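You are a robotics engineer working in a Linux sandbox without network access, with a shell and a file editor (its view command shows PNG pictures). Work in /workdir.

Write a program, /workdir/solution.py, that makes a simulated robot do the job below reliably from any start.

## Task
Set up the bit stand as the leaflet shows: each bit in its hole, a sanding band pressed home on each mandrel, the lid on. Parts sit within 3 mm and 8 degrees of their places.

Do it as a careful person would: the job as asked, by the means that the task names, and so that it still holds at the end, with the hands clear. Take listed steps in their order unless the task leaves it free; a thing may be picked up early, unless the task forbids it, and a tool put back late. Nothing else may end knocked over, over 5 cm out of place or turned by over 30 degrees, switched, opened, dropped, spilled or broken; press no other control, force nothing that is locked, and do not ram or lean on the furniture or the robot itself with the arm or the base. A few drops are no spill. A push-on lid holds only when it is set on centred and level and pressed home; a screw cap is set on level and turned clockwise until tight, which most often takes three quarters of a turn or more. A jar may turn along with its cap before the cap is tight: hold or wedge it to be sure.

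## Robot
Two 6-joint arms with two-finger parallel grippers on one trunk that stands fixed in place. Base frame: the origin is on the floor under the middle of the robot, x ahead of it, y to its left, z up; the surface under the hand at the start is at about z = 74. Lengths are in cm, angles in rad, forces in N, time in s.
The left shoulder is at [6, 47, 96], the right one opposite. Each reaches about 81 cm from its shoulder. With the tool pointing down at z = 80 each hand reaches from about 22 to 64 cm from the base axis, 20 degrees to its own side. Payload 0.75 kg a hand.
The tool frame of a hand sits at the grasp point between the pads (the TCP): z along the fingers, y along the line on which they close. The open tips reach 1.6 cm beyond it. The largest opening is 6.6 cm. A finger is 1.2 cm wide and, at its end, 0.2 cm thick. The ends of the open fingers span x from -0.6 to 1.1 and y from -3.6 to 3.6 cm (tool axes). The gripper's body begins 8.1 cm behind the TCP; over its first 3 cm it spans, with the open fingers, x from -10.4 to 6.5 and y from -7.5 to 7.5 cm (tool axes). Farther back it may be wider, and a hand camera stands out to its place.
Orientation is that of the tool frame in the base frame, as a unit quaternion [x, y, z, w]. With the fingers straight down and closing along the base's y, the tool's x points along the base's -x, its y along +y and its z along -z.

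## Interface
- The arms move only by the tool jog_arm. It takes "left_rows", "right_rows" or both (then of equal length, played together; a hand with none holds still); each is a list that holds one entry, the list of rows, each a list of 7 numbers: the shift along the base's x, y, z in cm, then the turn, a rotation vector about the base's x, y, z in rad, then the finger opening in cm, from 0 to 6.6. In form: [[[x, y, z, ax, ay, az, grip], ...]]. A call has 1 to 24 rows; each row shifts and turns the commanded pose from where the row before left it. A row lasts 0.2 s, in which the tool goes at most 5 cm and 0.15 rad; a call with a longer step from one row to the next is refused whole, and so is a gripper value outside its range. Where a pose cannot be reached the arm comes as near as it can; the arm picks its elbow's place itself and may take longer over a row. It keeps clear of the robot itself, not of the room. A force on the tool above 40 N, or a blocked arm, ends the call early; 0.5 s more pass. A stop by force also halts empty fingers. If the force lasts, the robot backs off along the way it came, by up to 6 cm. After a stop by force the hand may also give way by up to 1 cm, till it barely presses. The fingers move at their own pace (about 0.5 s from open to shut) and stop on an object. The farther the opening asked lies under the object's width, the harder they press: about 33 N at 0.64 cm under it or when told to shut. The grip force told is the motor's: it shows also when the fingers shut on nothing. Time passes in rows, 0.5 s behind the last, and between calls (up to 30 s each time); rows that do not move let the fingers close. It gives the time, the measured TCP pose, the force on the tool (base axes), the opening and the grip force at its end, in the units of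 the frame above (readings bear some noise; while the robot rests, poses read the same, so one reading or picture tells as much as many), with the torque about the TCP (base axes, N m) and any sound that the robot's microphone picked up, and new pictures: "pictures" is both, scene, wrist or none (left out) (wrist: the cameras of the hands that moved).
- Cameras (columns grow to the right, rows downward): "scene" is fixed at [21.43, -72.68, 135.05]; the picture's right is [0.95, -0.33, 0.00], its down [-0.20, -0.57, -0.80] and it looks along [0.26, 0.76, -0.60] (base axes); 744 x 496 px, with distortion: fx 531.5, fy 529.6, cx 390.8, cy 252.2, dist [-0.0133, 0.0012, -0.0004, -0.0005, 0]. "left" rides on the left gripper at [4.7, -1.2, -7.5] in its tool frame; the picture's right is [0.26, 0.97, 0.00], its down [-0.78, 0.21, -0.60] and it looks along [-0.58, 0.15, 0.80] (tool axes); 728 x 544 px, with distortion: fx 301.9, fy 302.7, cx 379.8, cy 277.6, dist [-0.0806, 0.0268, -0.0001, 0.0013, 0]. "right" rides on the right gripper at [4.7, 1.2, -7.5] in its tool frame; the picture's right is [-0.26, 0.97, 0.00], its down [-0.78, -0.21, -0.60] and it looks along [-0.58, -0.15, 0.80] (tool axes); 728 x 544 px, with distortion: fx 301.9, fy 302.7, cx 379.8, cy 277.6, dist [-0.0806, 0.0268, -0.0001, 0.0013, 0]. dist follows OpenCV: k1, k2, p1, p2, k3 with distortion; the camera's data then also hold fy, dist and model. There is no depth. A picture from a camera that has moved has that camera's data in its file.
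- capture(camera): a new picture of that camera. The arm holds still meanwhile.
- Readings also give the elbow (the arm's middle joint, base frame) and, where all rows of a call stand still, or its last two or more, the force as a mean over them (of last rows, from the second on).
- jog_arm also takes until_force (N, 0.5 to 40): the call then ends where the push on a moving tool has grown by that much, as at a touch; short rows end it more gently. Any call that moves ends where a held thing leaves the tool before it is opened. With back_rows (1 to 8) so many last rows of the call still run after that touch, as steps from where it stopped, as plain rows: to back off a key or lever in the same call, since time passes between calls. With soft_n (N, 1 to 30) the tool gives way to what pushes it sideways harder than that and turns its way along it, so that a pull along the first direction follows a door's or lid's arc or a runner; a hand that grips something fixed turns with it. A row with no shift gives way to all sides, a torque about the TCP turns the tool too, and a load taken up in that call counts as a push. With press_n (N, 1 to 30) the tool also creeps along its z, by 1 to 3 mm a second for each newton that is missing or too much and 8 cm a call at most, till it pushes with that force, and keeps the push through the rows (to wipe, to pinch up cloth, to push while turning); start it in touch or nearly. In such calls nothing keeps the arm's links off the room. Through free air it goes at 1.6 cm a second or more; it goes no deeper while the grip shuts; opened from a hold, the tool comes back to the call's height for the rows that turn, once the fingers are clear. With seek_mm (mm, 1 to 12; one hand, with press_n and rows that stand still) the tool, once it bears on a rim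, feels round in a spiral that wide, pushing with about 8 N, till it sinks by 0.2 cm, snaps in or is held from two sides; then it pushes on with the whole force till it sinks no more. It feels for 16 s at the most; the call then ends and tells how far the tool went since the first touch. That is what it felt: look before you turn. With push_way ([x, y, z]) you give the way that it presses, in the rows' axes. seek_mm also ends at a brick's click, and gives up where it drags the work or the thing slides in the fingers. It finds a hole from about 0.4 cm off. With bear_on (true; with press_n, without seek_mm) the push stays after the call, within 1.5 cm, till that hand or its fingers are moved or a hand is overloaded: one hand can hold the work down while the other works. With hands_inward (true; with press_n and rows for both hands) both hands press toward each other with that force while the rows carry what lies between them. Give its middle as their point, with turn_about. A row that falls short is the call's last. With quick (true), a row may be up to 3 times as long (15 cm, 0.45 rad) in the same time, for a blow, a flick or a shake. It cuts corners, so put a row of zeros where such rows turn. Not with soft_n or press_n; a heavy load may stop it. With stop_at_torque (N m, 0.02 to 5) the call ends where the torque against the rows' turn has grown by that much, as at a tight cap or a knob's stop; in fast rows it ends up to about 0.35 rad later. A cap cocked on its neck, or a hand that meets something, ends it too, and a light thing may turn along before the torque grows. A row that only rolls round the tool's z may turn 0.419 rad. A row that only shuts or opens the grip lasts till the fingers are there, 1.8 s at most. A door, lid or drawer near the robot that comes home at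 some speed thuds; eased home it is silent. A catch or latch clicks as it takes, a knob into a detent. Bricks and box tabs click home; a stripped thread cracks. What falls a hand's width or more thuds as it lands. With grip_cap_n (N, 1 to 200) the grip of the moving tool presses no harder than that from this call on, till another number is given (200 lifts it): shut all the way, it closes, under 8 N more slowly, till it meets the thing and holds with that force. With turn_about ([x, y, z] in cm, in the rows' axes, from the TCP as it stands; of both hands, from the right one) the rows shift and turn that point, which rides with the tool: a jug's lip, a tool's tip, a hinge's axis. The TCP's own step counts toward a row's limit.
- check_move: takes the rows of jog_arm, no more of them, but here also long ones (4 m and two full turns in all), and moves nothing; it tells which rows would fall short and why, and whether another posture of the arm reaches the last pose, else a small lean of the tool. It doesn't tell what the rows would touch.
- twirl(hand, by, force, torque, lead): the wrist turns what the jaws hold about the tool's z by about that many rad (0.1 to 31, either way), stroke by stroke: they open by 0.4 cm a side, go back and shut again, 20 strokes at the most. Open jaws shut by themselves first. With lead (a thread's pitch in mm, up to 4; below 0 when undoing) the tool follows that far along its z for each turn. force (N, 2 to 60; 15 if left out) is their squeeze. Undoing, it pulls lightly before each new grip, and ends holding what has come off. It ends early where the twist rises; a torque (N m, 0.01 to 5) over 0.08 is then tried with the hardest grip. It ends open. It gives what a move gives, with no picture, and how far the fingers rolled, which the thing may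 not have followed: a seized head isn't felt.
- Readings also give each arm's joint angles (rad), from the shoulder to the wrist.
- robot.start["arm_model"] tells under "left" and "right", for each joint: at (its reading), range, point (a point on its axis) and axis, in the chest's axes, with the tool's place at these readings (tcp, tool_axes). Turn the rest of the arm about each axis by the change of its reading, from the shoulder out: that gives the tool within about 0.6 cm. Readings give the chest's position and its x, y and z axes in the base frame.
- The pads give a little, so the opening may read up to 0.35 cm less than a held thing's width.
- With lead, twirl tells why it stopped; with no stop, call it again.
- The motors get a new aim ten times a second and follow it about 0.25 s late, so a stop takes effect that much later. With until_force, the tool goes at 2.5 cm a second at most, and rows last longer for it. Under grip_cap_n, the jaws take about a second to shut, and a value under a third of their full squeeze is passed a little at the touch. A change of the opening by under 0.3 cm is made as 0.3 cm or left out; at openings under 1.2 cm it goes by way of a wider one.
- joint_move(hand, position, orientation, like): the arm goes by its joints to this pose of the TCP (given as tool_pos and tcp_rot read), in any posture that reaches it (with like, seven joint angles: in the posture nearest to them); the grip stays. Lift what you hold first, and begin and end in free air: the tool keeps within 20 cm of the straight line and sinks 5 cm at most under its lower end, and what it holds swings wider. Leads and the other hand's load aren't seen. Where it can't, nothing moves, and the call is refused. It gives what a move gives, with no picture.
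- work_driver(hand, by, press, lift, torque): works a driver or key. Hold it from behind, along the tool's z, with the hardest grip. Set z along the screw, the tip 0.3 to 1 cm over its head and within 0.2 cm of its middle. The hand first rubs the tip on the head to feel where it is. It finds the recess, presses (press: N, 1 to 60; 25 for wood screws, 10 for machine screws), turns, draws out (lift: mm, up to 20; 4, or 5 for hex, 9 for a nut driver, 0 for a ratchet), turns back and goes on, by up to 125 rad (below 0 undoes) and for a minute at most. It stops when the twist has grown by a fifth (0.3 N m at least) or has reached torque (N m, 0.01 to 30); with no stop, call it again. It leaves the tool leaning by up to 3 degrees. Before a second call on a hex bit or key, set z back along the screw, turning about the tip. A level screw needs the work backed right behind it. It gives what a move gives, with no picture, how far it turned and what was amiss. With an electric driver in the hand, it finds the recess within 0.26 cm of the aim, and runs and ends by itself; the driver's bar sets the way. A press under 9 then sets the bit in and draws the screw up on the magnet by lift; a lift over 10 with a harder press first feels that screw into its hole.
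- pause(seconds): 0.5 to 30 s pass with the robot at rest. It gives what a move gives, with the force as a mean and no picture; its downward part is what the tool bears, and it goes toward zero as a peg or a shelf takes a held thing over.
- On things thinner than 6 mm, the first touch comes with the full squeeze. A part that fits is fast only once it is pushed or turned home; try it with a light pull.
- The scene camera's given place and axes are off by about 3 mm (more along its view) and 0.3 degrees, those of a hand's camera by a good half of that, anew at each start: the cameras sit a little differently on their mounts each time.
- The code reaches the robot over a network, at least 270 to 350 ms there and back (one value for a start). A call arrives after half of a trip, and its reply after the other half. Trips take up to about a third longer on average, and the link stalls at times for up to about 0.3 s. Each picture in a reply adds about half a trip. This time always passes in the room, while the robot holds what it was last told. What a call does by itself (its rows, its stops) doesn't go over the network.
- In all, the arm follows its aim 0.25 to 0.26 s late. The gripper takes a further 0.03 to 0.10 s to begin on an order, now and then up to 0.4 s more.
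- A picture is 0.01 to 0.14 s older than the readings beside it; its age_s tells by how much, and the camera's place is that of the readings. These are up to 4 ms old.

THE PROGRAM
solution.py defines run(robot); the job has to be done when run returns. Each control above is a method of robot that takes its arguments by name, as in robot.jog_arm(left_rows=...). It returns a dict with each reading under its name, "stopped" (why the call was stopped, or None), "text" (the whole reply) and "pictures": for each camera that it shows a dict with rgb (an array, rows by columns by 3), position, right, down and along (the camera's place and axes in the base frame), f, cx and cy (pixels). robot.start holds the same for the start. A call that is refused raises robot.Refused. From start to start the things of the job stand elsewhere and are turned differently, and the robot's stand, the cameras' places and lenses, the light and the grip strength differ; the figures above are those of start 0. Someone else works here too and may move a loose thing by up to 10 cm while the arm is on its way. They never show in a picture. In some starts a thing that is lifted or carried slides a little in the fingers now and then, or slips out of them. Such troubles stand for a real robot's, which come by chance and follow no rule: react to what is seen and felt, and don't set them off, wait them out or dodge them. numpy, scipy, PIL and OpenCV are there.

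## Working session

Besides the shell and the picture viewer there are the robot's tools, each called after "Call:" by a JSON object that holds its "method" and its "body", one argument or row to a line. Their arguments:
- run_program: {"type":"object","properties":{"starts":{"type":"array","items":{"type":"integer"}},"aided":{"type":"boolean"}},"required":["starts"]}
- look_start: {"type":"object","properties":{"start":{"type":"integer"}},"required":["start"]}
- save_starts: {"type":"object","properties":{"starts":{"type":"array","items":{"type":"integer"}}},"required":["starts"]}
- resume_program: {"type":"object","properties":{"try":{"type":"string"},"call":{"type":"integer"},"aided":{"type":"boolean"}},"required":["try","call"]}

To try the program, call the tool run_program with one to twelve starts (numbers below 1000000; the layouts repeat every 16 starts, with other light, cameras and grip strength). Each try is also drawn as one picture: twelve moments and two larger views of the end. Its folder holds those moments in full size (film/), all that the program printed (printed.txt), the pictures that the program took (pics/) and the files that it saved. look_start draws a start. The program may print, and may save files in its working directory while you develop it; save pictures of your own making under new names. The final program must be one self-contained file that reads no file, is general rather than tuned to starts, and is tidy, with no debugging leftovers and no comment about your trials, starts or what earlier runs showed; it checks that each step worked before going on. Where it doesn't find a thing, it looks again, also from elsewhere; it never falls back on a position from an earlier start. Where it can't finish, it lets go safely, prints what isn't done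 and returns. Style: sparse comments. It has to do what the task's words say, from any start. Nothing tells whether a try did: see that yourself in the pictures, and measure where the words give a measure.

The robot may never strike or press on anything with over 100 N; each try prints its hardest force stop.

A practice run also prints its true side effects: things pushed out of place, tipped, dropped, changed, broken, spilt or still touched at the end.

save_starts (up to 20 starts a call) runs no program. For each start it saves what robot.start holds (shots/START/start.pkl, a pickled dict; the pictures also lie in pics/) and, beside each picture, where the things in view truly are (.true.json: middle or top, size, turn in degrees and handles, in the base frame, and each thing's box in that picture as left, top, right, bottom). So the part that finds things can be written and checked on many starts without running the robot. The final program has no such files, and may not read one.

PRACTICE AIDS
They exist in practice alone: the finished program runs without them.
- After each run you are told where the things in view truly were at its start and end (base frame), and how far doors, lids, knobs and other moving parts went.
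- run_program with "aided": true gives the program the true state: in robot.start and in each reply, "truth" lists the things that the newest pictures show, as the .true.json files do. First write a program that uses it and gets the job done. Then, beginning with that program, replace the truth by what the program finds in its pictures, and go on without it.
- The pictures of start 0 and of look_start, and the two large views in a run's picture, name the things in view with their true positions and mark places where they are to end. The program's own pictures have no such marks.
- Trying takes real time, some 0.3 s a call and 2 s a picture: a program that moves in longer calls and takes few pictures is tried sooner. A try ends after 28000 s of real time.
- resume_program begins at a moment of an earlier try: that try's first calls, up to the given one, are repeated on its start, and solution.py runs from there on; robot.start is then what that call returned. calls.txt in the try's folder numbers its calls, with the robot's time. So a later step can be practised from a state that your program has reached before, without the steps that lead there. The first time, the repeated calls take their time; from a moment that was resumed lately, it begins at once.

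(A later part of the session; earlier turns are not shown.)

Call:
{"method": "run_program", "body": {
  "starts": [16,17,19,20,25,26,27,28,29,30,31],
  "aided": true
}}

```text
start 16: the program ran to its end; ended at 4197 s after 2915 calls; force stops 0; side effects: fb band1 is still touched; picture: runs/052_start16/film.png
truly, at the start (base frame, cm): bit stand base middle [51.6, 4.8, 75.3], turned 120.0 degrees; ceramic flame bit middle [51.1, 24.9, 77.1], turned -92.0 degrees; carbide barrel bit middle [47.3, 32.2, 77.0], turned -92.0 degrees; silicone polisher bit middle [46.9, 21.5, 77.2], turned -92.0 degrees; nylon brush bit middle [51.1, 28.5, 77.1], turned -92.0 degrees; band mandrel middle [47.2, 28.6, 77.0], turned -92.0 degrees; band mandrel middle [47.1, 25.0, 77.0], turned -92.0 degrees; band mandrel middle [51.3, 32.1, 77.0], turned -92.0 degrees; band mandrel middle [50.9, 21.3, 77.0], turned -92.0 degrees; bit stand lid middle [49.9, -31.1, 77.7], turned -84.0 degrees; brown sanding band middle [47.4, -9.2, 74.4], turned -19.0 degrees; yellow sanding band middle [56.0, -18.5, 74.4], turned 22.0 degrees; pink sanding band middle [39.5, -38.1, 75.2], turned 148.0 degrees; blue sanding band middle [63.1, -10.9, 74.4], turned -5.0 degrees; band board middle [46.9, -31.4, 74.6], turned -84.0 degrees; bit board middle [49.1, 26.8, 75.2], turned -92.0 degrees
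truly, at the end (base frame, cm): bit stand base middle [51.6, 4.8, 75.3], turned 120.0 degrees; ceramic flame bit middle [51.3, 24.8, 77.1], turned -92.0 degrees; carbide barrel bit middle [47.5, 32.1, 77.0], turned -92.0 degrees; silicone polisher bit middle [47.1, 21.4, 77.2], turned -92.0 degrees; nylon brush bit middle [51.3, 28.4, 77.1], turned -92.0 degrees; band mandrel middle [51.0, 2.4, 77.0], turned -85.0 degrees; band mandrel middle [52.7, -0.5, 77.0], turned -148.0 degrees; band mandrel middle [47.6, 8.3, 77.0], turned -114.0 degrees; band mandrel middle [49.3, 5.4, 77.0], turned -110.0 degrees; bit stand lid middle [49.9, -31.1, 77.7], turned -84.0 degrees; brown sanding band middle [52.6, -0.6, 78.3], turned -149.0 degrees; yellow sanding band middle [27.9, -31.3, 98.9], turned -28.0 degrees; pink sanding band middle [39.5, -38.1, 75.2], turned 148.0 degrees; blue sanding band middle [63.1, -10.9, 74.4], turned -5.0 degrees; band board middle [46.9, -31.4, 74.6], turned -84.0 degrees; bit board middle [49.3, 26.6, 75.2], turned -92.0 degrees

start 17: the program ran to its end; ended at 2964 s after 2005 calls; force stops 0; side effects: none; picture: runs/052_start17/film.png
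truly, at the start (base frame, cm): bit stand base middle [45.7, 3.4, 75.3], turned 119.0 degrees; ceramic flame bit middle [52.6, 30.5, 77.1], turned -84.0 degrees; carbide barrel bit middle [47.8, 37.2, 77.0], turned -84.0 degrees; silicone polisher bit middle [49.0, 26.5, 77.2], turned -84.0 degrees; nylon brush bit middle [52.2, 34.1, 77.1], turned -84.0 degrees; band mandrel middle [48.2, 33.6, 77.0], turned -84.0 degrees; band mandrel middle [48.6, 30.0, 77.0], turned -84.0 degrees; band mandrel middle [51.8, 37.6, 77.0], turned -84.0 degrees; band mandrel middle [53.0, 26.9, 77.0], turned -84.0 degrees; bit stand lid middle [53.6, -24.8, 77.7], turned 74.0 degrees; brown sanding band middle [57.4, -7.4, 74.4], turned 48.0 degrees; yellow sanding band middle [45.9, -9.4, 74.4], turned 26.0 degrees; pink sanding band middle [33.9, -7.6, 74.4], turned -2.0 degrees; blue sanding band middle [30.9, -34.3, 74.4], turned -70.0 degrees; bit board middle [50.4, 32.0, 75.2], turned -84.0 degrees; band board middle [51.0, -21.8, 74.6], turned -90.0 degrees
truly, at the end (base frame, cm): bit stand base middle [45.7, 3.4, 75.3], turned 119.0 degrees; ceramic flame bit middle [49.7, -0.2, 77.1], turned -82.0 degrees; carbide barrel bit middle [48.1, 2.7, 77.0], turned -77.0 degrees; silicone polisher bit middle [46.4, 5.7, 77.1], turned -108.0 degrees; nylon brush bit middle [44.7, 8.8, 77.1], turned -111.0 degrees; band mandrel middle [45.0, 1.1, 77.0], turned -118.0 degrees; band mandrel middle [46.7, -1.9, 77.0], turned -82.0 degrees; band mandrel middle [41.7, 7.1, 77.0], turned -128.0 degrees; band mandrel middle [43.4, 4.0, 77.0], turned -116.0 degrees; bit stand lid middle [45.8, 3.5, 78.8], turned 119.0 degrees; brown sanding band middle [46.6, -1.9, 78.3], turned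 107.0 degrees; yellow sanding band middle [45.0, 1.0, 78.3], turned 70.0 degrees; pink sanding band middle [43.4, 4.0, 78.3], turned 97.0 degrees; blue sanding band middle [41.7, 7.1, 78.3], turned 13.0 degrees; bit board middle [50.1, 32.0, 75.2], turned -84.0 degrees; band board middle [51.0, -21.8, 74.6], turned -90.0 degrees

start 19: the program ran to its end; ended at 3471 s after 2084 calls; force stops 0; side effects: none; picture: runs/052_start19/film.png
truly, at the start (base frame, cm): bit stand base middle [50.9, 5.3, 75.3], turned -91.0 degrees; ceramic flame bit middle [52.2, 24.4, 77.1], turned -106.0 degrees; carbide barrel bit middle [50.4, 32.4, 77.0], turned -106.0 degrees; silicone polisher bit middle [47.4, 22.0, 77.2], turned -106.0 degrees; nylon brush bit middle [53.2, 27.9, 77.1], turned -106.0 degrees; band mandrel middle [49.4, 28.9, 77.0], turned -106.0 degrees; band mandrel middle [48.4, 25.4, 77.0], turned -106.0 degrees; band mandrel middle [54.2, 31.3, 77.0], turned -106.0 degrees; band mandrel middle [51.3, 20.9, 77.0], turned -106.0 degrees; bit stand lid middle [53.9, -20.9, 77.7], turned 61.0 degrees; brown sanding band middle [55.2, -40.5, 74.4], turned 70.0 degrees; yellow sanding band middle [41.3, 0.1, 74.4], turned -133.0 degrees; pink sanding band middle [44.5, -7.6, 74.4], turned -68.0 degrees; blue sanding band middle [50.3, -36.0, 74.4], turned 80.0 degrees; bit board middle [50.8, 26.6, 75.2], turned -106.0 degrees; band board middle [50.1, -25.3, 74.6], turned -95.0 degrees
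truly, at the end (base frame, cm): bit stand base middle [50.8, 5.2, 75.3], turned -92.0 degrees; ceramic flame bit middle [49.3, 10.4, 77.1], turned -119.0 degrees; carbide barrel bit middle [49.1, 7.0, 77.0], turned -87.0 degrees; silicone polisher bit middle [49.1, 3.6, 77.2], turned -123.0 degrees; nylon brush bit middle [49.0, 0.2, 77.1], turned -112.0 degrees; band mandrel middle [52.5, 6.9, 77.0], turned -97.0 degrees; band mandrel middle [52.6, 10.2, 77.0], turned -131.0 degrees; band mandrel middle [52.4, 3.4, 77.0], turned -85.0 degrees; bit stand lid middle [50.9, 5.3, 78.8], turned 88.0 degrees; brown sanding band middle [52.6, 10.2, 78.3], turned 67.0 degrees; yellow sanding band middle [52.5, 6.9, 78.3], turned 140.0 degrees; pink sanding band middle [52.3, 3.4, 78.3], turned 143.0 degrees; blue sanding band middle [52.3, 0.0, 78.3], turned 18.0 degrees; bit board middle [50.8, 26.7, 75.2], turned -105.0 degrees; band board middle [50.1, -25.3, 74.6], turned -95.0 degrees

start 20: the program ran to its end; ended at 3171 s after 2071 calls; force stops 0; side effects: none; picture: runs/052_start20/film.png
truly, at the start (base frame, cm): bit stand base middle [51.6, 6.6, 75.3], turned -157.0 degrees; ceramic flame bit middle [53.8, 29.4, 77.1], turned -104.0 degrees; carbide barrel bit middle [51.6, 37.3, 77.0], turned -104.0 degrees; silicone polisher bit middle [49.0, 26.9, 77.2], turned -104.0 degrees; nylon brush bit middle [54.6, 32.9, 77.1], turned -104.0 degrees; band mandrel middle [50.7, 33.8, 77.0], turned -104.0 degrees; band mandrel middle [49.9, 30.3, 77.0], turned -104.0 degrees; band mandrel middle [55.5, 36.4, 77.0], turned -104.0 degrees; band mandrel middle [52.9, 25.9, 77.0], turned -104.0 degrees; bit stand lid middle [52.2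, -27.1, 77.7], turned -91.0 degrees; brown sanding band middle [51.0, -6.4, 74.4], turned 117.0 degrees; yellow sanding band middle [47.1, -12.9, 74.4], turned -86.0 degrees; pink sanding band middle [32.2, -5.5, 74.4], turned -166.0 degrees; blue sanding band middle [36.6, -5.9, 74.4], turned -120.0 degrees; band board middle [49.2, -27.0, 74.6], turned -91.0 degrees; bit board middle [52.3, 31.6, 75.2], turned -104.0 degrees
truly, at the end (base frame, cm): bit stand base middle [51.4, 6.7, 75.3], turned -156.0 degrees; ceramic flame bit middle [55.4, 10.4, 77.1], turned -116.0 degrees; carbide barrel bit middle [52.3, 9.0, 77.0], turned -99.0 degrees; silicone polisher bit middle [49.2, 7.5, 77.2], turned -120.0 degrees; nylon brush bit middle [46.0, 6.2, 77.1], turned -129.0 degrees; band mandrel middle [53.7, 5.9, 77.0], turned -147.0 degrees; band mandrel middle [56.8, 7.4, 77.0], turned -100.0 degrees; band mandrel middle [47.5, 3.0, 77.0], turned -143.0 degrees; band mandrel middle [50.5, 4.5, 77.0], turned -137.0 degrees; bit stand lid middle [51.5, 6.8, 78.8], turned -156.0 degrees; brown sanding band middle [56.7, 7.4, 78.3], turned -1.0 degrees; yellow sanding band middle [53.8, 6.0, 78.3], turned 127.0 degrees; pink sanding band middle [50.5, 4.5, 78.3], turned -80.0 degrees; blue sanding band middle [47.4, 3.0, 78.3], turned 177.0 degrees; band board middle [49.2, -27.0, 74.6], turned -91.0 degrees; bit board middle [52.3, 31.5, 75.2], turned -105.0 degrees

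start 25: the program ran to its end; ended at 1249 s after 741 calls; force stops 0; side effects: none; picture: runs/052_start25/film.png
truly, at the start (base frame, cm): bit stand base middle [51.7, 1.0, 75.3], turned -164.0 degrees; ceramic flame bit middle [52.8, 24.9, 77.1], turned -92.0 degrees; carbide barrel bit middle [49.0, 32.2, 77.0], turned -92.0 degrees; silicone polisher bit middle [48.6, 21.5, 77.2], turned -92.0 degrees; nylon brush bit middle [52.8, 28.5, 77.1], turned -92.0 degrees; band mandrel middle [48.9, 28.6, 77.0], turned -92.0 degrees; band mandrel middle [48.8, 25.0, 77.0], turned -92.0 degrees; band mandrel middle [53.0, 32.1, 77.0], turned -92.0 degrees; band mandrel middle [52.7, 21.3, 77.0], turned -92.0 degrees; bit stand lid middle [53.6, -27.5, 77.7], turned -89.0 degrees; brown sanding band middle [60.0, -14.3, 74.4], turned 28.0 degrees; yellow sanding band middle [40.6, 16.8, 74.4], turned 99.0 degrees; pink sanding band middle [63.4, -33.1, 74.4], turned 139.0 degrees; blue sanding band middle [55.2, -8.6, 74.4], turned 145.0 degrees; bit board middle [50.8, 26.8, 75.2], turned -92.0 degrees; band board middle [50.6, -27.5, 74.6], turned -89.0 degrees
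truly, at the end (base frame, cm): bit stand base middle [51.7, 1.0, 75.3], turned -164.0 degrees; ceramic flame bit middle [50.0, 21.6, 77.1], turned 178.0 degrees; carbide barrel bit middle [56.3, 26.8, 77.0], turned -71.0 degrees; silicone polisher bit middle [45.7, 24.7, 77.2], turned -43.0 degrees; nylon brush bit middle [53.4, 22.2, 77.1], turned 4.0 degrees; band mandrel middle [53.0, 24.4, 76.8], turned 179.0 degrees; band mandrel middle [57.1, 0.7, 77.0], turned 55.0 degrees; band mandrel middle [57.0, 22.8, 77.0], turned 4.0 degrees; bit stand lid middle [53.6, -27.5, 77.7], turned -89.0 degrees; brown sanding band middle [60.0, -14.3, 74.4], turned 28.0 degrees; pink sanding band middle [63.4, -33.1, 74.4], turned 139.0 degrees; blue sanding band middle [55.2, -8.6, 74.4], turned 145.0 degrees; band board middle [50.6, -27.5, 74.6], turned -89.0 degrees; bit board middle [51.3, 23.9, 75.2], turned -169.0 degrees

start 26: the program ran to its end; ended at 3663 s after 2373 calls; force stops 1, the hardest at 40 N; side effects: none; picture: runs/052_start26/film.png
truly, at the start (base frame, cm): bit stand base middle [51.6, 4.3, 75.3], turned 58.0 degrees; ceramic flame bit middle [52.3, 25.6, 77.1], turned -89.0 degrees; carbide barrel bit middle [48.1, 32.7, 77.0], turned -89.0 degrees; silicone polisher bit middle [48.3, 22.0, 77.2], turned -89.0 degrees; nylon brush bit middle [52.2, 29.3, 77.1], turned -89.0 degrees; band mandrel middle [48.2, 29.1, 77.0], turned -89.0 degrees; band mandrel middle [48.3, 25.5, 77.0], turned -89.0 degrees; band mandrel middle [52.1, 32.8, 77.0], turned -89.0 degrees; band mandrel middle [52.4, 22.0, 77.0], turned -89.0 degrees; bit stand lid middle [47.1, -33.0, 77.6], turned 179.0 degrees; brown sanding band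 middle [42.1, -11.3, 74.4], turned 123.0 degrees; yellow sanding band middle [37.8, -18.7, 74.4], turned -124.0 degrees; pink sanding band middle [57.2, -7.3, 74.4], turned -80.0 degrees; blue sanding band middle [41.0, -2.6, 74.4], turned -77.0 degrees; bit board middle [50.3, 27.4, 75.2], turned -89.0 degrees; band board middle [52.2, -26.8, 74.6], turned -94.0 degrees
truly, at the end (base frame, cm): bit stand base middle [51.6, 4.3, 75.3], turned 58.0 degrees; ceramic flame bit middle [50.3, -0.9, 77.1], turned -72.0 degrees; carbide barrel bit middle [45.2, 31.6, 75.0], turned -162.0 degrees; silicone polisher bit middle [56.7, 34.3, 77.2], turned 33.0 degrees; nylon brush bit middle [49.8, 38.7, 77.1], turned 49.0 degrees; band mandrel middle [47.4, 0.9, 77.0], turned -70.0 degrees; bit stand lid middle [47.1, -33.0, 77.6], turned 179.0 degrees; brown sanding band middle [47.3, 1.0, 78.3], turned -74.0 degrees; yellow sanding band middle [49.1, 3.8, 78.3], turned 151.0 degrees; pink sanding band middle [51.0, 6.8, 78.3], turned 168.0 degrees; blue sanding band middle [52.9, 9.6, 78.3], turned 176.0 degrees; bit board middle [51.5, 36.6, 75.2], turned -4.0 degrees; band board middle [52.2, -26.8, 74.6], turned -94.0 degrees

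start 27: the program ran to its end; ended at 3053 s after 1938 calls; force stops 0; side effects: none; picture: runs/052_start27/film.png
truly, at the start (base frame, cm): bit stand base middle [46.8, 11.3, 75.3], turned -92.0 degrees; ceramic flame bit middle [53.0, 29.8, 77.1], turned -81.0 degrees; carbide barrel bit middle [47.9, 36.3, 77.0], turned -81.0 degrees; silicone polisher bit middle [49.6, 25.6, 77.2], turned -81.0 degrees; nylon brush bit middle [52.4, 33.4, 77.1], turned -81.0 degrees; band mandrel middle [48.5, 32.7, 77.0], turned -81.0 degrees; band mandrel middle [49.1, 29.2, 77.0], turned -81.0 degrees; band mandrel middle [51.9, 36.9, 77.0], turned -81.0 degrees; band mandrel middle [53.6, 26.2, 77.0], turned -81.0 degrees; bit stand lid middle [53.2, -27.9, 77.7], turned 77.0 degrees; brown sanding band middle [50.3, -6.4, 74.4], turned -155.0 degrees; yellow sanding band middle [55.5, 13.3, 74.4], turned 96.0 degrees; pink sanding band middle [46.9, -6.3, 74.4], turned -55.0 degrees; blue sanding band middle [45.5, -12.9, 74.4], turned -23.0 degrees; bit board middle [50.8, 31.2, 75.2], turned -81.0 degrees; bit stand leaflet middle [74.1, 9.7, 87.3], turned -97.0 degrees
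truly, at the end (base frame, cm): bit stand base middle [46.8, 11.3, 75.3], turned -92.0 degrees; ceramic flame bit middle [45.3, 16.5, 77.1], turned -100.0 degrees; carbide barrel bit middle [45.2, 13.1, 77.0], turned -110.0 degrees; silicone polisher bit middle [45.1, 9.6, 77.2], turned -101.0 degrees; nylon brush bit middle [45.0, 6.2, 77.1], turned -117.0 degrees; band mandrel middle [48.5, 13.0, 77.0], turned -101.0 degrees; band mandrel middle [48.7, 16.3, 77.0], turned -89.0 degrees; band mandrel middle [48.3, 6.1, 77.0], turned -114.0 degrees; band mandrel middle [48.4, 9.6, 77.0], turned -97.0 degrees; bit stand lid middle [46.8, 11.4, 78.8], turned 88.0 degrees; brown sanding band middle [48.7, 16.3, 78.3], turned 123.0 degrees; yellow sanding band middle [48.5, 13.0, 78.3], turned 130.0 degrees; pink sanding band middle [48.3, 9.6, 78.3], turned 126.0 degrees; blue sanding band middle [48.3, 6.0, 78.3], turned 138.0 degrees; band board middle [48.7, -26.3, 74.6], turned -89.0 degrees; bit board middle [50.8, 31.3, 75.2], turned -81.0 degrees

start 28: the program ran to its end; ended at 3923 s after 2427 calls; force stops 0; side effects: none; picture: runs/052_start28/film.png
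truly, at the start (base frame, cm): bit stand base middle [51.1, 0.0, 75.3], turned -96.0 degrees; ceramic flame bit middle [51.6, 30.1, 77.1], turned -87.0 degrees; carbide barrel bit middle [47.3, 37.1, 77.0], turned -87.0 degrees; silicone polisher bit middle [47.7, 26.3, 77.2], turned -87.0 degrees; nylon brush bit middle [51.4, 33.7, 77.1], turned -87.0 degrees; band mandrel middle [47.5, 33.5, 77.0], turned -87.0 degrees; band mandrel middle [47.6, 29.9, 77.0], turned -87.0 degrees; band mandrel middle [51.3, 37.3, 77.0], turned -87.0 degrees; band mandrel middle [51.8, 26.5, 77.0], turned -87.0 degrees; bit stand lid middle [55.5, -25.7, 77.7], turned 165.0 degrees; brown sanding band middle [59.8, -4.6, 74.4], turned -137.0 degrees; yellow sanding band middle [54.1, 14.9, 74.4], turned -15.0 degrees; pink sanding band middle [34.8, -31.0, 74.4], turned 125.0 degrees; blue sanding band middle [30.9, -37.9, 74.4], turned -155.0 degrees; bit board middle [49.5, 31.8, 75.2], turned -87.0 degrees; band board middle [51.0, -21.8, 74.6], turned -90.0 degrees
truly, at the end (base frame, cm): bit stand base middle [51.1, 0.0, 75.3], turned -96.0 degrees; ceramic flame bit middle [50.0, 5.3, 77.1], turned -115.0 degrees; carbide barrel bit middle [49.6, 1.9, 77.0], turned -76.0 degrees; silicone polisher bit middle [49.2, -1.5, 77.2], turned -67.0 degrees; nylon brush bit middle [49.0, -4.9, 77.1], turned -75.0 degrees; band mandrel middle [52.9, 1.6, 77.0], turned -60.0 degrees; band mandrel middle [53.3, 4.9, 77.0], turned -58.0 degrees; band mandrel middle [52.3, -5.2, 77.0], turned -89.0 degrees; band mandrel middle [52.6, -1.8, 77.0], turned -46.0 degrees; bit stand lid middle [51.1, 0.0, 78.8], turned -96.0 degrees; brown sanding band middle [53.2, 4.9, 78.3], turned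 15.0 degrees; yellow sanding band middle [52.9, 1.6, 78.3], turned 117.0 degrees; pink sanding band middle [52.5, -1.8, 78.3], turned 50.0 degrees; blue sanding band middle [52.2, -5.2, 78.3], turned 85.0 degrees; bit board middle [49.6, 31.5, 75.2], turned -91.0 degrees; band board middle [51.0, -21.8, 74.6], turned -90.0 degrees

start 29: the program did not end by itself; ended at 2595 s after 1735 calls; force stops 0; side effects: none; picture: runs/052_start29/film.png
truly, at the start (base frame, cm): bit stand base middle [48.9, 5.2, 75.3], turned 37.0 degrees; ceramic flame bit middle [54.2, 25.0, 77.1], turned -86.0 degrees; carbide barrel bit middle [49.6, 31.8, 77.0], turned -86.0 degrees; silicone polisher bit middle [50.4, 21.1, 77.2], turned -86.0 degrees; nylon brush bit middle [53.8, 28.6, 77.1], turned -86.0 degrees; band mandrel middle [49.9, 28.2, 77.0], turned -86.0 degrees; band mandrel middle [50.2, 24.7, 77.0], turned -86.0 degrees; band mandrel middle [53.6, 32.1, 77.0], turned -86.0 degrees; band mandrel middle [54.5, 21.4, 77.0], turned -86.0 degrees; bit stand lid middle [55.2, -33.1, 77.7], turned 103.0 degrees; brown sanding band middle [50.2, -7.3, 74.4], turned 3.0 degrees; yellow sanding band middle [33.1, -17.7, 74.4], turned 8.0 degrees; pink sanding band middle [60.4, -8.6, 74.4], turned 17.0 degrees; blue sanding band middle [36.5, -36.0, 74.4], turned -180.0 degrees; bit board middle [52.0, 26.6, 75.2], turned -86.0 degrees; band board middle [52.6, -27.9, 74.6], turned -94.0 degrees
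truly, at the end (base frame, cm): bit stand base middle [48.9, 5.2, 75.3], turned 37.0 degrees; ceramic flame bit middle [45.8, 0.8, 77.1], turned -112.0 degrees; carbide barrel bit middle [48.5, 2.8, 77.0], turned -78.0 degrees; silicone polisher bit middle [51.3, 4.9, 77.1], turned -95.0 degrees; nylon brush bit middle [54.0, 6.9, 77.1], turned -106.0 degrees; band mandrel middle [46.5, 5.6, 77.0], turned -107.0 degrees; band mandrel middle [43.8, 3.5, 77.0], turned -107.0 degrees; band mandrel middle [51.9, 9.7, 77.0], turned -98.0 degrees; band mandrel middle [49.2, 7.6, 77.0], turned -93.0 degrees; bit stand lid middle [48.9, 5.3, 78.8], turned -143.0 degrees; brown sanding band middle [43.9, 3.4, 78.3], turned 117.0 degrees; yellow sanding band middle [46.4, 5.7, 78.3], turned 95.0 degrees; pink sanding band middle [49.1, 7.6, 78.3], turned 137.0 degrees; blue sanding band middle [51.9, 9.7, 78.3], turned 177.0 degrees; bit board middle [51.8, 26.7, 75.2], turned -85.0 degrees; band board middle [52.6, -27.9, 74.6], turned -94.0 degrees

start 30: the program ran to its end; ended at 5088 s after 3300 calls; force stops 0; side effects: none; picture: runs/052_start30/film.png
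truly, at the start (base frame, cm): bit stand base middle [48.9, 0.5, 75.3], turned 7.0 degrees; ceramic flame bit middle [51.1, 24.6, 77.1], turned -90.0 degrees; carbide barrel bit middle [47.1, 31.9, 77.0], turned -90.0 degrees; silicone polisher bit middle [47.0, 21.1, 77.2], turned -90.0 degrees; nylon brush bit middle [51.0, 28.3, 77.1], turned -90.0 degrees; band mandrel middle [47.1, 28.3, 77.0], turned -90.0 degrees; band mandrel middle [47.1, 24.7, 77.0], turned -90.0 degrees; band mandrel middle [51.1, 31.8, 77.0], turned -90.0 degrees; band mandrel middle [51.1, 21.0, 77.0], turned -90.0 degrees; bit stand lid middle [53.7, -26.8, 77.7], turned -89.0 degrees; brown sanding band middle [48.0, -10.4, 74.4], turned -33.0 degrees; yellow sanding band middle [49.9, -38.6, 74.4], turned -15.0 degrees; pink sanding band middle [39.7, -14.9, 74.4], turned 84.0 degrees; blue sanding band middle [42.1, -11.9, 74.4], turned -117.0 degrees; bit board middle [49.1, 26.4, 75.2], turned -90.0 degrees; band board middle [50.7, -26.9, 74.6], turned -89.0 degrees
truly, at the end (base frame, cm): bit stand base middle [48.8, 1.0, 75.3], turned 11.0 degrees; ceramic flame bit middle [44.1, -1.7, 77.1], turned -123.0 degrees; carbide barrel bit middle [47.5, -0.9, 77.0], turned -73.0 degrees; silicone polisher bit middle [50.8, -0.3, 77.1], turned -68.0 degrees; nylon brush bit middle [54.1, 0.3, 77.1], turned -81.0 degrees; band mandrel middle [46.8, 2.4, 77.0], turned -121.0 degrees; band mandrel middle [43.5, 1.7, 77.0], turned -100.0 degrees; band mandrel middle [53.5, 3.6, 77.0], turned -77.0 degrees; band mandrel middle [50.1, 3.0, 77.0], turned -103.0 degrees; bit stand lid middle [48.8, 0.9, 78.8], turned 11.0 degrees; brown sanding band middle [43.5, 1.7, 78.3], turned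 84.0 degrees; yellow sanding band middle [46.8, 2.4, 78.3], turned 3.0 degrees; pink sanding band middle [50.1, 3.1, 78.3], turned -69.0 degrees; blue sanding band middle [53.4, 3.5, 78.3], turned 141.0 degrees; bit board middle [49.1, 26.5, 75.2], turned -90.0 degrees; band board middle [50.7, -26.9, 74.6], turned -89.0 degrees

start 31: the program ran to its end; ended at 3038 s after 1924 calls; force stops 0; side effects: none; picture: runs/052_start31/film.png
truly, at the start (base frame, cm): bit stand base middle [51.1, 8.8, 75.3], turned -124.0 degrees; ceramic flame bit middle [53.0, 30.0, 77.1], turned -92.0 degrees; carbide barrel bit middle [49.2, 37.3, 77.0], turned -92.0 degrees; silicone polisher bit middle [48.8, 26.5, 77.2], turned -92.0 degrees; nylon brush bit middle [53.1, 33.6, 77.1], turned -92.0 degrees; band mandrel middle [49.1, 33.7, 77.0], turned -92.0 degrees; band mandrel middle [49.0, 30.1, 77.0], turned -92.0 degrees; band mandrel middle [53.2, 37.2, 77.0], turned -92.0 degrees; band mandrel middle [52.9, 26.4, 77.0], turned -92.0 degrees; bit stand lid middle [48.0, -20.3, 77.7], turned 15.0 degrees; brown sanding band middle [47.9, -3.3, 74.4], turned -78.0 degrees; yellow sanding band middle [32.5, -31.6, 74.4], turned -58.0 degrees; pink sanding band middle [46.0, -7.0, 74.4], turned 72.0 degrees; blue sanding band middle [51.7, -40.1, 74.4], turned -135.0 degrees; bit board middle [51.1, 31.8, 75.2], turned -92.0 degrees; band board middle [49.1, -22.3, 74.6], turned -90.0 degrees
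truly, at the end (base frame, cm): bit stand base middle [51.0, 8.8, 75.3], turned -124.0 degrees; ceramic flame bit middle [52.5, 14.0, 77.1], turned -107.0 degrees; carbide barrel bit middle [50.5, 11.2, 77.0], turned -101.0 degrees; silicone polisher bit middle [48.7, 8.3, 77.1], turned -110.0 degrees; nylon brush bit middle [46.8, 5.5, 77.1], turned -127.0 degrees; band mandrel middle [53.4, 9.3, 77.0], turned -109.0 degrees; band mandrel middle [55.3, 12.1, 77.0], turned -111.0 degrees; band mandrel middle [49.6, 3.6, 77.0], turned -112.0 degrees; band mandrel middle [51.5, 6.5, 77.0], turned -113.0 degrees; bit stand lid middle [51.0, 8.8, 78.8], turned 56.0 degrees; brown sanding band middle [55.2, 12.2, 78.3], turned 101.0 degrees; yellow sanding band middle [53.3, 9.3, 78.3], turned -39.0 degrees; pink sanding band middle [51.4, 6.6, 78.3], turned -54.0 degrees; blue sanding band middle [49.5, 3.5, 78.3], turned 111.0 degrees; bit board middle [52.2, 31.6, 75.2], turned -92.0 degrees; band board middle [49.1, -22.3, 74.6], turned -90.0 degrees
```

```bash
cd /workdir; ls; ls src; cat sm.sh; wc -l src/*.py core.py; ls tries 2>/dev/null | tail -20
```

```text
__pycache__
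build.py
core.py
cores
cs.py
data.py
dbg.py
dev.py
dump.py
dv.py
e1.py
e2.py
e3.py
e4.py
e5.py
e6.py
e7.py
e8.py
ed.py
exp1.py
exp10.py
exp11.py
exp12.py
exp13.py
exp14.py
exp15.py
exp16.py
exp17.py
exp18.py
exp19.py
exp2.py
exp20.py
exp21.py
exp22.py
exp23.py
exp3.py
exp4.py
exp5.py
exp6.py
exp7.py
exp8.py
exp9.py
geo.py
kin.py
mont.py
p1.py
p2.py
pick.py
pics
plot.py
pnp.pkl
replay.py
rr.py
runs
shots
show.py
sm.sh
solution.py
src
start0
sv.py
t1.py
t10.py
t11.py
t12.py
t13.py
t14.py
t15.py
t16.py
t2.py
t20.py
t21.py
t22.py
t23.py
t24.py
t25.py
t26.py
t27.py
t28.py
t29.py
t3.py
t30.py
t31.py
t32.py
t33.py
t34.py
t35.py
t36.py
t37.py
t38.py
t39.py
t4.py
t40.py
t41.py
t42.py
t43.py
t44.py
t45.py
t46.py
t47.py
t48.py
t49.py
t5.py
t50.py
t51.py
t52.py
t53.py
t54.py
t55.py
t56.py
t57.py
t58.py
t59.py
t6.py
t60.py
t61.py
t62.py
t63.py
t64.py
t65.py
t66.py
t67.py
t68.py
t69.py
t7.py
t70.py
t71.py
t72.py
t73.py
t74.py
t75.py
t76.py
t77.py
t8.py
t9.py
v
vis.py
wrapper.py
zoom.py
a_geometry.py
b_shapes.py
c_view.py
d_arm.py
e_world.py
f_find.py
g_scene.py
h_handling.py
i_job.py
for r in runs/$1*; do echo "## $r"; grep -vE "^   (trace|refine|lift|sink|grip|chose|SOUND|align|shown|lid|pressed True|scores)|^=====" $r/out.txt | sed 's/array//g; s/np.float64//g; s/  */ /g' | cut -c1-${2:-170} | tail -${3:-25}; grep "=====" $r/out.txt | tail -1; done
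    89 src/a_geometry.py
   136 src/b_shapes.py
   164 src/c_view.py
   244 src/d_arm.py
   202 src/e_world.py
   203 src/f_find.py
   366 src/g_scene.py
   483 src/h_handling.py
   213 src/i_job.py
  2100 core.py
  4200 total
```

```bash
cd /workdir; cat src/a_geometry.py src/b_shapes.py src/c_view.py
```

```text
"""Sets up the bit stand: mandrels, sanding bands, the other bits, then the lid."""
import contextlib
import copy
import functools
import itertools

import cv2
import numpy as np
from scipy.optimize import linear_sum_assignment
from scipy.spatial import ConvexHull, cKDTree
from scipy.spatial.transform import Rotation

TABLE = 74.0
UP = np.array([0.0, 0.0, 1.0])


# ---------------------------------------------------------------- geometry

def norm(v):
    return np.linalg.norm(v, axis=-1)


def unit(v):
    return v / np.maximum(norm(v), 1e-12)[..., None]


def turn(v):
    return cv2.Rodrigues(np.asarray(v, float))[0]


def rotvec(R):
    return Rotation.from_matrix(R).as_rotvec()


def rz(a):
    c, s = np.cos(a), np.sin(a)
    return np.array([[c, -s, 0], [s, c, 0], [0, 0, 1.0]])


def ry(a):
    c, s = np.cos(a), np.sin(a)
    return np.array([[c, 0, s], [0, 1.0, 0], [-s, 0, c]])


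def wrap(a, period=2 * np.pi):
    return (a + period / 2) % period - period / 2


def bearing(v):
    return np.arctan2(v[1], v[0])


def swing(a, b):
    """The smallest rotation that takes direction a to direction b."""
    axis = np.cross(unit(a), unit(b))
    if norm(axis) < 1e-9:
        return np.eye(3) if a @ b > 0 else np.diag([1.0, -1, -1])
    return turn(unit(axis) * np.arctan2(norm(axis), unit(a) @ unit(b)))


def stance(azimuth, tilt, over=False):
    """Tool pointing down, leant toward an azimuth, with its camera under the fingers or over them."""
    R = rz(azimuth) @ ry(np.pi - tilt)
    return R @ rz(np.pi) if over else R


def crosses(eye, points, planes):
    """Whether the lines of sight to points pass through a convex solid."""
    a, b = planes[:, :3] @ eye + planes[:, 3], points @ planes[:, :3].T + planes[:, 3]
    share = a / (a - b + 1e-12)
    return np.where(a > 0, np.where(b > 0, 2, share), 0).max(1) < np.where((a <= 0) & (b > 0), share, 1).min(1)


def ring(r, z, at=(0, 0), n=16):
    a = np.arange(n) * 2 * np.pi / n
    return np.c_[at[0] + r * np.cos(a), at[1] + r * np.sin(a), np.full(n, z)]


def slab(a, b, heights, corner=0.01, at=(0, 0)):
    t = np.linspace(0, np.pi / 2, 5)
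    rim = np.vstack([np.c_[sx * (a - corner + corner * np.cos(t)), sy * (b - corner + corner * np.sin(t))]
                     for sx in (1, -1) for sy in (1, -1)]) + at
    return np.vstack([np.c_[rim, np.full(len(rim), z)] for z in heights])


def lathe(*profile):
    return np.vstack([ring(r, z) for z, r in profile])


# ---------------------------------------------------------------- shapes of things

class Shape:
    """Convex pieces as (vertices, layer, colour of inside minus outside). Higher layers hide lower ones."""

    def __init__(self, pieces):
        self.pieces = pieces
        self.V = np.vstack([p[0] for p in pieces])
        self.first = np.cumsum([0] + [len(p[0]) for p in pieces])
        self.sharp = np.ones(len(self.V))


def hue(*rgb):
    return np.r_[unit(np.array(rgb, float)), 0]


ANY = np.array([0, 0, 0, 1.0])
BRIGHT, DARK, COPPER, LABEL = hue(1, 1, 1), hue(-1, -1, -1), hue(1, -0.4, -0.6), hue(0.1, -1, -0.5)

RIM, SEAT, DECK = 1.81, 1.9, 2.6
FOAM, SLOT_DEPTH, BORE_DEPTH = 2.4, 1.4, 1.6
TRAY = 0.8
LID_TOP, KNOB_TOP = 4.2, 5.8
BAND_LENGTH, BAND_RADIUS = 1.26, 0.41
LENGTH = {'mandrel': 4.0, 'flame': 4.2, 'carbide': 4.1, 'polisher': 4.3, 'brush': 4.22, 'band': BAND_LENGTH, 'lid': KNOB_TOP}
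FLANGE = 2.74
SHANK = 0.1175
BACK_ROW = [(x, 1.7) for x in (-5.1, -1.7, 1.7, 5.1)]
FRONT_ROW = [(x, -1.7) for x in (-5.1, -1.7, 1.7, 5.1)]
SLOTS = [(x, y) for y in (2, -2) for x in (-5.4, -1.8, 1.8, 5.4)]
PEGS = [(x, -5.8) for x in (-5.4, -1.8, 1.8, 5.4)]

# The leaflet's plan, left to right as seen from the label.
BAND_ORDER = ['brown', 'yellow', 'pink', 'blue']
BIT_ORDER = ['flame', 'carbide', 'polisher', 'brush']

# Logarithms of red and of blue over green.
TINTS = {'brown': (0.29, -0.15), 'yellow': (0.14, -0.89), 'pink': (0.34, 0.11), 'blue': (-0.32, 0.29),
         'lid': (0.2, -0.06), 'label': (0.54, 0.18), 'carbide': (0.21, -0.84), 'polisher': (-0.68, -0.3),
         'brush': (0.33, 0.56), 'flame': (0.013, -0.024), 'mandrel': (-0.003, 0.006)}

HEADS = {
    'mandrel': [lathe((2.66, 0.41), (FLANGE, 0.41)), lathe((FLANGE, 0.305), (3.78, 0.305), (4.0, 0.228))],
    'flame': [lathe((2.72, 0.13), (2.99, 0.29), (3.3, 0.325), (3.72, 0.25), (4.06, 0.15), (4.2, 0.03))],
    'carbide': [lathe((2.8, 0.35), (4.02, 0.35), (4.1, 0.28))],
    'polisher': [lathe((2.7, 0.35), (2.96, 0.47), (3.53, 0.41), (4.04, 0.25), (4.3, 0.13))],
    'brush': [lathe((2.7, 0.22), (4.22, 0.49))],
}

# How a bit lies: the height of its axis at the foot, and its slope.
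REST = {'mandrel': (0.67, -0.097), 'flame': (0.12, 0.06), 'carbide': (0.35, 0), 'polisher': (0.78, -0.105), 'brush': (0.12, 0.088)}


def bit_shape(kind, sunk):
    head = BRIGHT + 1.6 * ANY if kind == 'flame' else 2 * ANY
    return Shape([(lathe((sunk, SHANK), (2.75, SHANK)), 0, 3 * ANY)] + [(V, 0, head) for V in HEADS[kind]])


def band_shape(colour):
    rgb = np.exp(np.insert(TINTS[colour], 1, 0))
    return Shape([(lathe((0, BAND_RADIUS), (BAND_LENGTH, BAND_RADIUS)), 0, 1.5 * hue(*rgb - rgb.mean()) + 0.5 * ANY)])


def bore(at, eye):
    """The dark of a countersunk hole as it shows from the eye, drawn on the deck."""
    P = ring(0.136, DECK - 0.135, at, 12)
    P += (eye - P) * 0.135 / max(eye[2] - P[0, 2], 0.5)
    d = P[:, :2] - at
    P[:, :2] = at + d * np.minimum(1, 0.275 / norm(d))[:, None]
    return P


def base_shape(eye):
    pieces = [(slab(8, 4.6, (0, RIM)), 0, 3 * COPPER + 0.3 * ANY),
              (np.vstack([slab(7.15, 3.75, (RIM, DECK - 0.03), 0.4), slab(7.12, 3.72, [DECK], 0.4)]), 1, 0.3 * ANY - 3 * COPPER),
              (slab(7.135, 3.735, [DECK - 0.015], 0.4), 2, 1.5 * BRIGHT),
              (slab(1.495, 0.29, [DECK + 0.02], at=(0, -3.1)), 3, 3 * LABEL)]
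    shape = Shape(pieces + [(bore(h, eye), 3, 1.5 * DARK) for h in BACK_ROW + FRONT_ROW])
    for start in shape.first[:2]:
        shape.sharp[start:start + 20] = 0.05  # shadows blur the lower edges
    return shape


def board_shape():
    return Shape([(slab(9, 5.5, (0, 0.79), 1.0), 0, DARK), (slab(7.2, 3.395, (0.79, FOAM)), 1, DARK),
                  (slab(7.2, 3.395, [FOAM]), 2, ANY)] + [(ring(0.255, FOAM, s, 12), 3, DARK) for s in SLOTS])


def tray_shape():
    pegs = [(lathe((TRAY, 0.28), (1.2, 0.28)) + [*at, 0], 1, DARK) for at in PEGS]
    return Shape([(slab(9.5, 8.5, (0, TRAY), 1.0), 0, DARK)] + pegs)


def lid_shape():
    neck, head = lathe((LID_TOP, 0.7), (4.8, 0.7)), lathe((4.8, 0.9), (KNOB_TOP - 0.1, 0.9), (KNOB_TOP, 0.81))
    hood = np.vstack([slab(7.54, 4.14, (0, LID_TOP - 0.17), 0.3), slab(7.38, 3.98, [LID_TOP - 0.01], 0.14)])
    return Shape([(hood, 0, 3 * DARK), (neck, 1, 3 * COPPER), (head, 1, 3 * COPPER)])


def finger_pieces(opening):
    wedge = np.array([[0.85, 0, 1.58], [-0.14, 0, 1.53], [0.85, 0.18, 1.58], [-0.14, 0.18, 1.53],
                      [-2.73, 0.72, -5.57], [-2.73, 2.9, -5.57], [2.05, 0.7, -4.57], [2.05, 2.91, -4.57]])
    boss = np.vstack([ring(1.28, y, (1.45, -5.04))[:, [0, 2, 1]] for y in (0.81, 2.65)])
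    block = np.array(list(itertools.product((-2.3, 2.7), (0.8, 2.6), (-5.6, -7.0))))
    return [((V + [0, opening / 2, 0]) * [1, side, 1], 0, DARK) for side in (-1, 1) for V in (wedge, boss, block)]


def box(x, y, z):
    return np.array(list(itertools.product(x, y, z)), float)


BODY = [box((-2.8, 2.8), (-7.5, 7.5), (-11, -7.2)), box((2, 6.5), (-3, 3), (-11, -7)),
        box((-10.4, -2), (-2.8, 2.8), (-14, -8.1)), box((-3.5, 3.5), (-4, 4), (-24, -11))]


def hand_shape(opening):
    return Shape(finger_pieces(opening) + [(V, 0, DARK) for V in BODY])


@functools.lru_cache(None)
def hand_cloud(opening):
    """Points over the hand, and the room that each of them should keep."""
    points = []
    for V, _, _ in finger_pieces(opening)[::3]:
        for t in (0, 0.06, 0.14, 0.24, 0.36, 0.5, 0.66, 0.83, 1):
            a, b, c, d = V[:4] * (1 - t) + V[[6, 4, 7, 5]] * t
            points += [a, b, c, d, (c + d) / 2]
    points += [p for V, _, _ in finger_pieces(opening)[1::3] for p in V[::4]]
    for V in BODY:
        low, high = V.min(0), V.max(0)
        grid = box(*[np.linspace(a, b, int((b - a) / 2.2) + 2) for a, b in zip(low, high)])
        points += list(grid[((grid == low) | (grid == high)).any(1)])
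    points = np.array(points)
    return points, np.clip(0.1 * (1.5 - points[:, 2]), 0, 0.7)


# ---------------------------------------------------------------- pictures

class View:
    def __init__(self, pic, R, o, gain=1.0):
        self.rgb = cv2.GaussianBlur(pic['rgb'].astype(np.float32) * np.float32(gain), (0, 0), 0.6)
        self.f = np.array([pic['f'], pic.get('fy', pic['f'])])
        self.c = np.array([pic['cx'], pic['cy']])
        self.dist = np.array(pic.get('dist', np.zeros(5)), float)
        self.R, self.o = R, o
        self.hidden, self.solids = np.zeros(self.rgb.shape[:2], np.uint8), []

    def tints(self):
        logs = np.log(self.rgb + 10)
        return logs[..., ::2] - logs[..., 1:2]

    def pix(self, X):
        C = (X - self.o) @ self.R
        n = C[..., :2] / np.maximum(C[..., 2:], 0.5)
        x, y = n[..., 0], n[..., 1]
        k1, k2, p1, p2, k3 = self.dist
        r = np.minimum(x * x + y * y, 3.0)
        return np.stack([x * k + 2 * p1 * x * y + p2 * (r + 2 * x * x), y * k + p1 * (r + 2 * y * y) + 2 * p2 * x * y], -1) * self.f + self.c

    def rays(self, uv):
        n = (np.asarray(uv, float).reshape(-1, 1, 2) - self.c) / self.f
        n = cv2.undistortPointsIter(n, np.eye(3), self.dist, None, None, (3, 20, 1e-9)).reshape(-1, 2)
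        return unit(np.c_[n, np.ones(len(n))]) @ self.R.T

    def on_plane(self, uv, z):
        d = self.rays(uv)
        return self.o + d * ((z - self.o[2]) / np.minimum(d[:, 2], -1e-3))[:, None]

    def sample(self, uv, image=None):
        image = self.rgb if image is None else image
        m = np.ascontiguousarray(uv.reshape(-1, 2).T, np.float32)
        pad = -m.shape[1] % 256
        m = np.pad(m, ((0, 0), (0, pad))).reshape(2, -1, 256)
        out = cv2.remap(image, m[0], m[1], cv2.INTER_LINEAR, borderMode=cv2.BORDER_REPLICATE)
        return out.reshape(-1, *image.shape[2:])[:uv.size // 2].reshape(*uv.shape[:-1], *image.shape[2:])

    def sees(self, uv):
        h, w = self.hidden.shape
        u, v = np.clip(np.rint(uv), -1, 9999).astype(int).T
        inside = (u > 2) & (u < w - 3) & (v > 2) & (v < h - 3)
        return inside & (self.hidden[v.clip(0, h - 1), u.clip(0, w - 1)] == 0)

    def cover(self, shape, V, grow=2, mask=None):
        mask = np.zeros_like(self.hidden) if mask is None else mask
        uv = np.clip(self.pix(V), -3000, 3000)
        for a, b in zip(shape.first, shape.first[1:]):
            hull = cv2.convexHull(np.rint(uv[a:b]).astype(np.int32))
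            cv2.fillConvexPoly(mask, hull, 1)
            if grow:
                cv2.polylines(mask, [hull], True, 1, 2 * grow)
        return mask

    def masked(self, things):
        view = copy.copy(self)
        view.hidden = self.hidden.copy()
        for thing in things:
            self.cover(*thing.model(self.o), mask=view.hidden)
        return view

    def outline(self, shape, V, step=3.0):
        """Visible outline samples: two vertex indices, the share between them, pixel, outward normal, colour weights."""
        rays = unit(V - self.o)
        axis = unit(rays.mean(0))
        for _ in range(20):
            if (rays @ axis).min() < 0.1:
                axis = unit(axis + 0.15 * rays[(rays @ axis).argmin()])
        frame = swing(UP, axis)
        flat = lambda X: (X - self.o) @ frame[:, :2] * 300 / np.maximum((X - self.o) @ frame[:, 2:], 0.01)
        uv, hulls = flat(V), []
        for (_, layer, w), a, b in zip(shape.pieces, shape.first, shape.first[1:]):
            i = a + cv2.convexHull(uv[a:b].astype(np.float32), returnPoints=False).ravel()
            j = np.roll(i, -1)
            keep = norm(uv[j] - uv[i]) > 1e-3
            if keep.sum() > 2:
                hulls.append((i[keep], j[keep], unit(uv[j] - uv[i])[keep, ::-1] * [1, -1], layer, w))
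        out = []
        for k, (i, j, outward, layer, w) in enumerate(hulls):
            ends = np.r_[0, np.cumsum(350 * norm(rays[j] - rays[i]))]
            count = max(6, int(ends[-1] / step))
            s = (np.arange(count) + 0.5) * ends[-1] / count
            e = np.searchsorted(ends, s) - 1
            t = ((s - ends[e]) / np.diff(ends)[e])[:, None]
            X = V[i[e]] * (1 - t) + V[j[e]] * t
            p = self.pix(X)
            n = unit(self.pix(X + 0.01 * unit(V[j[e]] - V[i[e]])) - p + 1e-12)[:, ::-1] * [1, -1]
            ok = self.sees(p) & (unit(X - self.o) @ self.R[:, 2] > 0.45)
            for planes in self.solids:
                ok &= ~crosses(self.o, X, planes)
            beside = flat(X) + outward[e]
            for m, (i2, _, outward2, layer2, _) in enumerate(hulls):
                if m != k and layer2 >= layer:
                    ok &= (beside @ outward2.T - (uv[i2] * outward2).sum(1)).max(1) > 0
            out.append((i[e][ok], j[e][ok], t[ok], p[ok], n[ok], np.tile(w, (ok.sum(), 1))))
        if not out:
            return [np.zeros(0, int)] * 2 + [np.zeros((0, k)) for k in (1, 2, 2, 4)]
        return [np.concatenate(c) for c in zip(*out)]

    def contrast(self, p, n, w):
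        """Step in colour across an edge, and that step as a share of the brightness there."""
        a, b = self.sample(p - 0.8 * n), self.sample(p + 0.8 * n)
        d = a - b
        g = (d * w[..., :3]).sum(-1) + norm(d) * w[..., 3]
        return g, g / ((a + b).mean(-1) / 2 + 40)

    def edges(self, p, n, w, reach):
        s = np.arange(-reach - 0.5, reach + 0.6, 0.5)
        g, rel = self.contrast(p[:, None] + s[:, None] * n[:, None], n[:, None], w[:, None])
        peak = (g[:, 1:-1] >= g[:, :-2]) & (g[:, 1:-1] > g[:, 2:])
        merit = peak * np.sqrt(np.clip(rel[:, 1:-1], 0, 0.5)) * np.exp(-0.5 * (s[1:-1] / reach) ** 2)
        k = merit.argmax(1) + 1
        r = np.arange(len(p))
        a, b, c = g[r, k - 1], g[r, k], g[r, k + 1]
        shift = s[k] + 0.25 * np.clip((a - c) / np.minimum(a - 2 * b + c, -1e-6), -1, 1)
        return shift, (merit.max(1) > 0) * np.clip((rel[r, k] - 0.03) / 0.1, 0, 1)

    def match(self, shape, V, reach, step=1.5):
        """Best shift of a shape's outline in the picture, with its score from 0 to 1."""
        _, _, _, p, n, w = self.outline(shape, V, 4.0)
        if len(p) < 6:
            return np.zeros(2), 0.0
        k = slice(None, None, len(p) // 150 + 1)
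        s = np.arange(-int(reach / step), int(reach / step) + 1) * step
        grid = np.stack(np.meshgrid(s, s), -1).reshape(-1, 2)
        score = np.clip(self.contrast(p[k] + grid[:, None], n[k], w[k])[1] / 0.2, 0, 1).mean(1)
        best = (score * (1 - 0.15 * (grid ** 2).sum(1) / max(reach, 1) ** 2)).argmax()
        return grid[best], score[best]


def fit(views, shape, place, sigma, x=None, reaches=(4, 3, 2, 1.5), step=3.0):
    """Fits parameters x (prior 0 +- sigma) so that the vertices place(x) lie on edges in the views."""
    sigma = np.asarray(sigma, float)
    x = np.zeros(len(sigma)) if x is None else np.array(x, float)
    for reach in reaches:
        V = place(x)
        steps = [place(x + d) for d in np.diag(sigma * 1e-3)]
        J, shift, weight, total = [], [], [], 0
        for view in views:
            i, j, t, p, n, w = view.outline(shape, V, step)
            if len(i):
                J.append(np.array([((view.pix(W[i] * (1 - t) + W[j] * t) - p) * n).sum(1) * 1e3 for W in steps]).T)
                s, c = view.edges(p, n, w, reach)
                sharp = np.minimum(shape.sharp[i], shape.sharp[j]) if reach < 6 else np.ones(len(i))
                shift.append(s)
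                weight.append(c * sharp)
                total += sharp.sum()
        if not J:
            return x, 0.0, np.diag(sigma ** 2), 0
        J, shift, weight = np.vstack(J), np.concatenate(shift), np.concatenate(weight)
        d = np.zeros(len(x))
        for scale in np.maximum(reach / np.array([1, 2, 3, 4, 4]), 1.0):
            w = weight / (1 + ((shift - J @ d) / scale) ** 2) ** 2
            H = (J.T * w) @ J + np.eye(len(x))
            d = np.linalg.solve(H, J.T @ (w * shift) - x / sigma)
        x = x + d * sigma
    hit = weight * (np.abs(shift - J @ d) < 0.8)
    return x, hit.sum() / total, np.linalg.inv(H) * np.outer(sigma, sigma), hit.sum()
```

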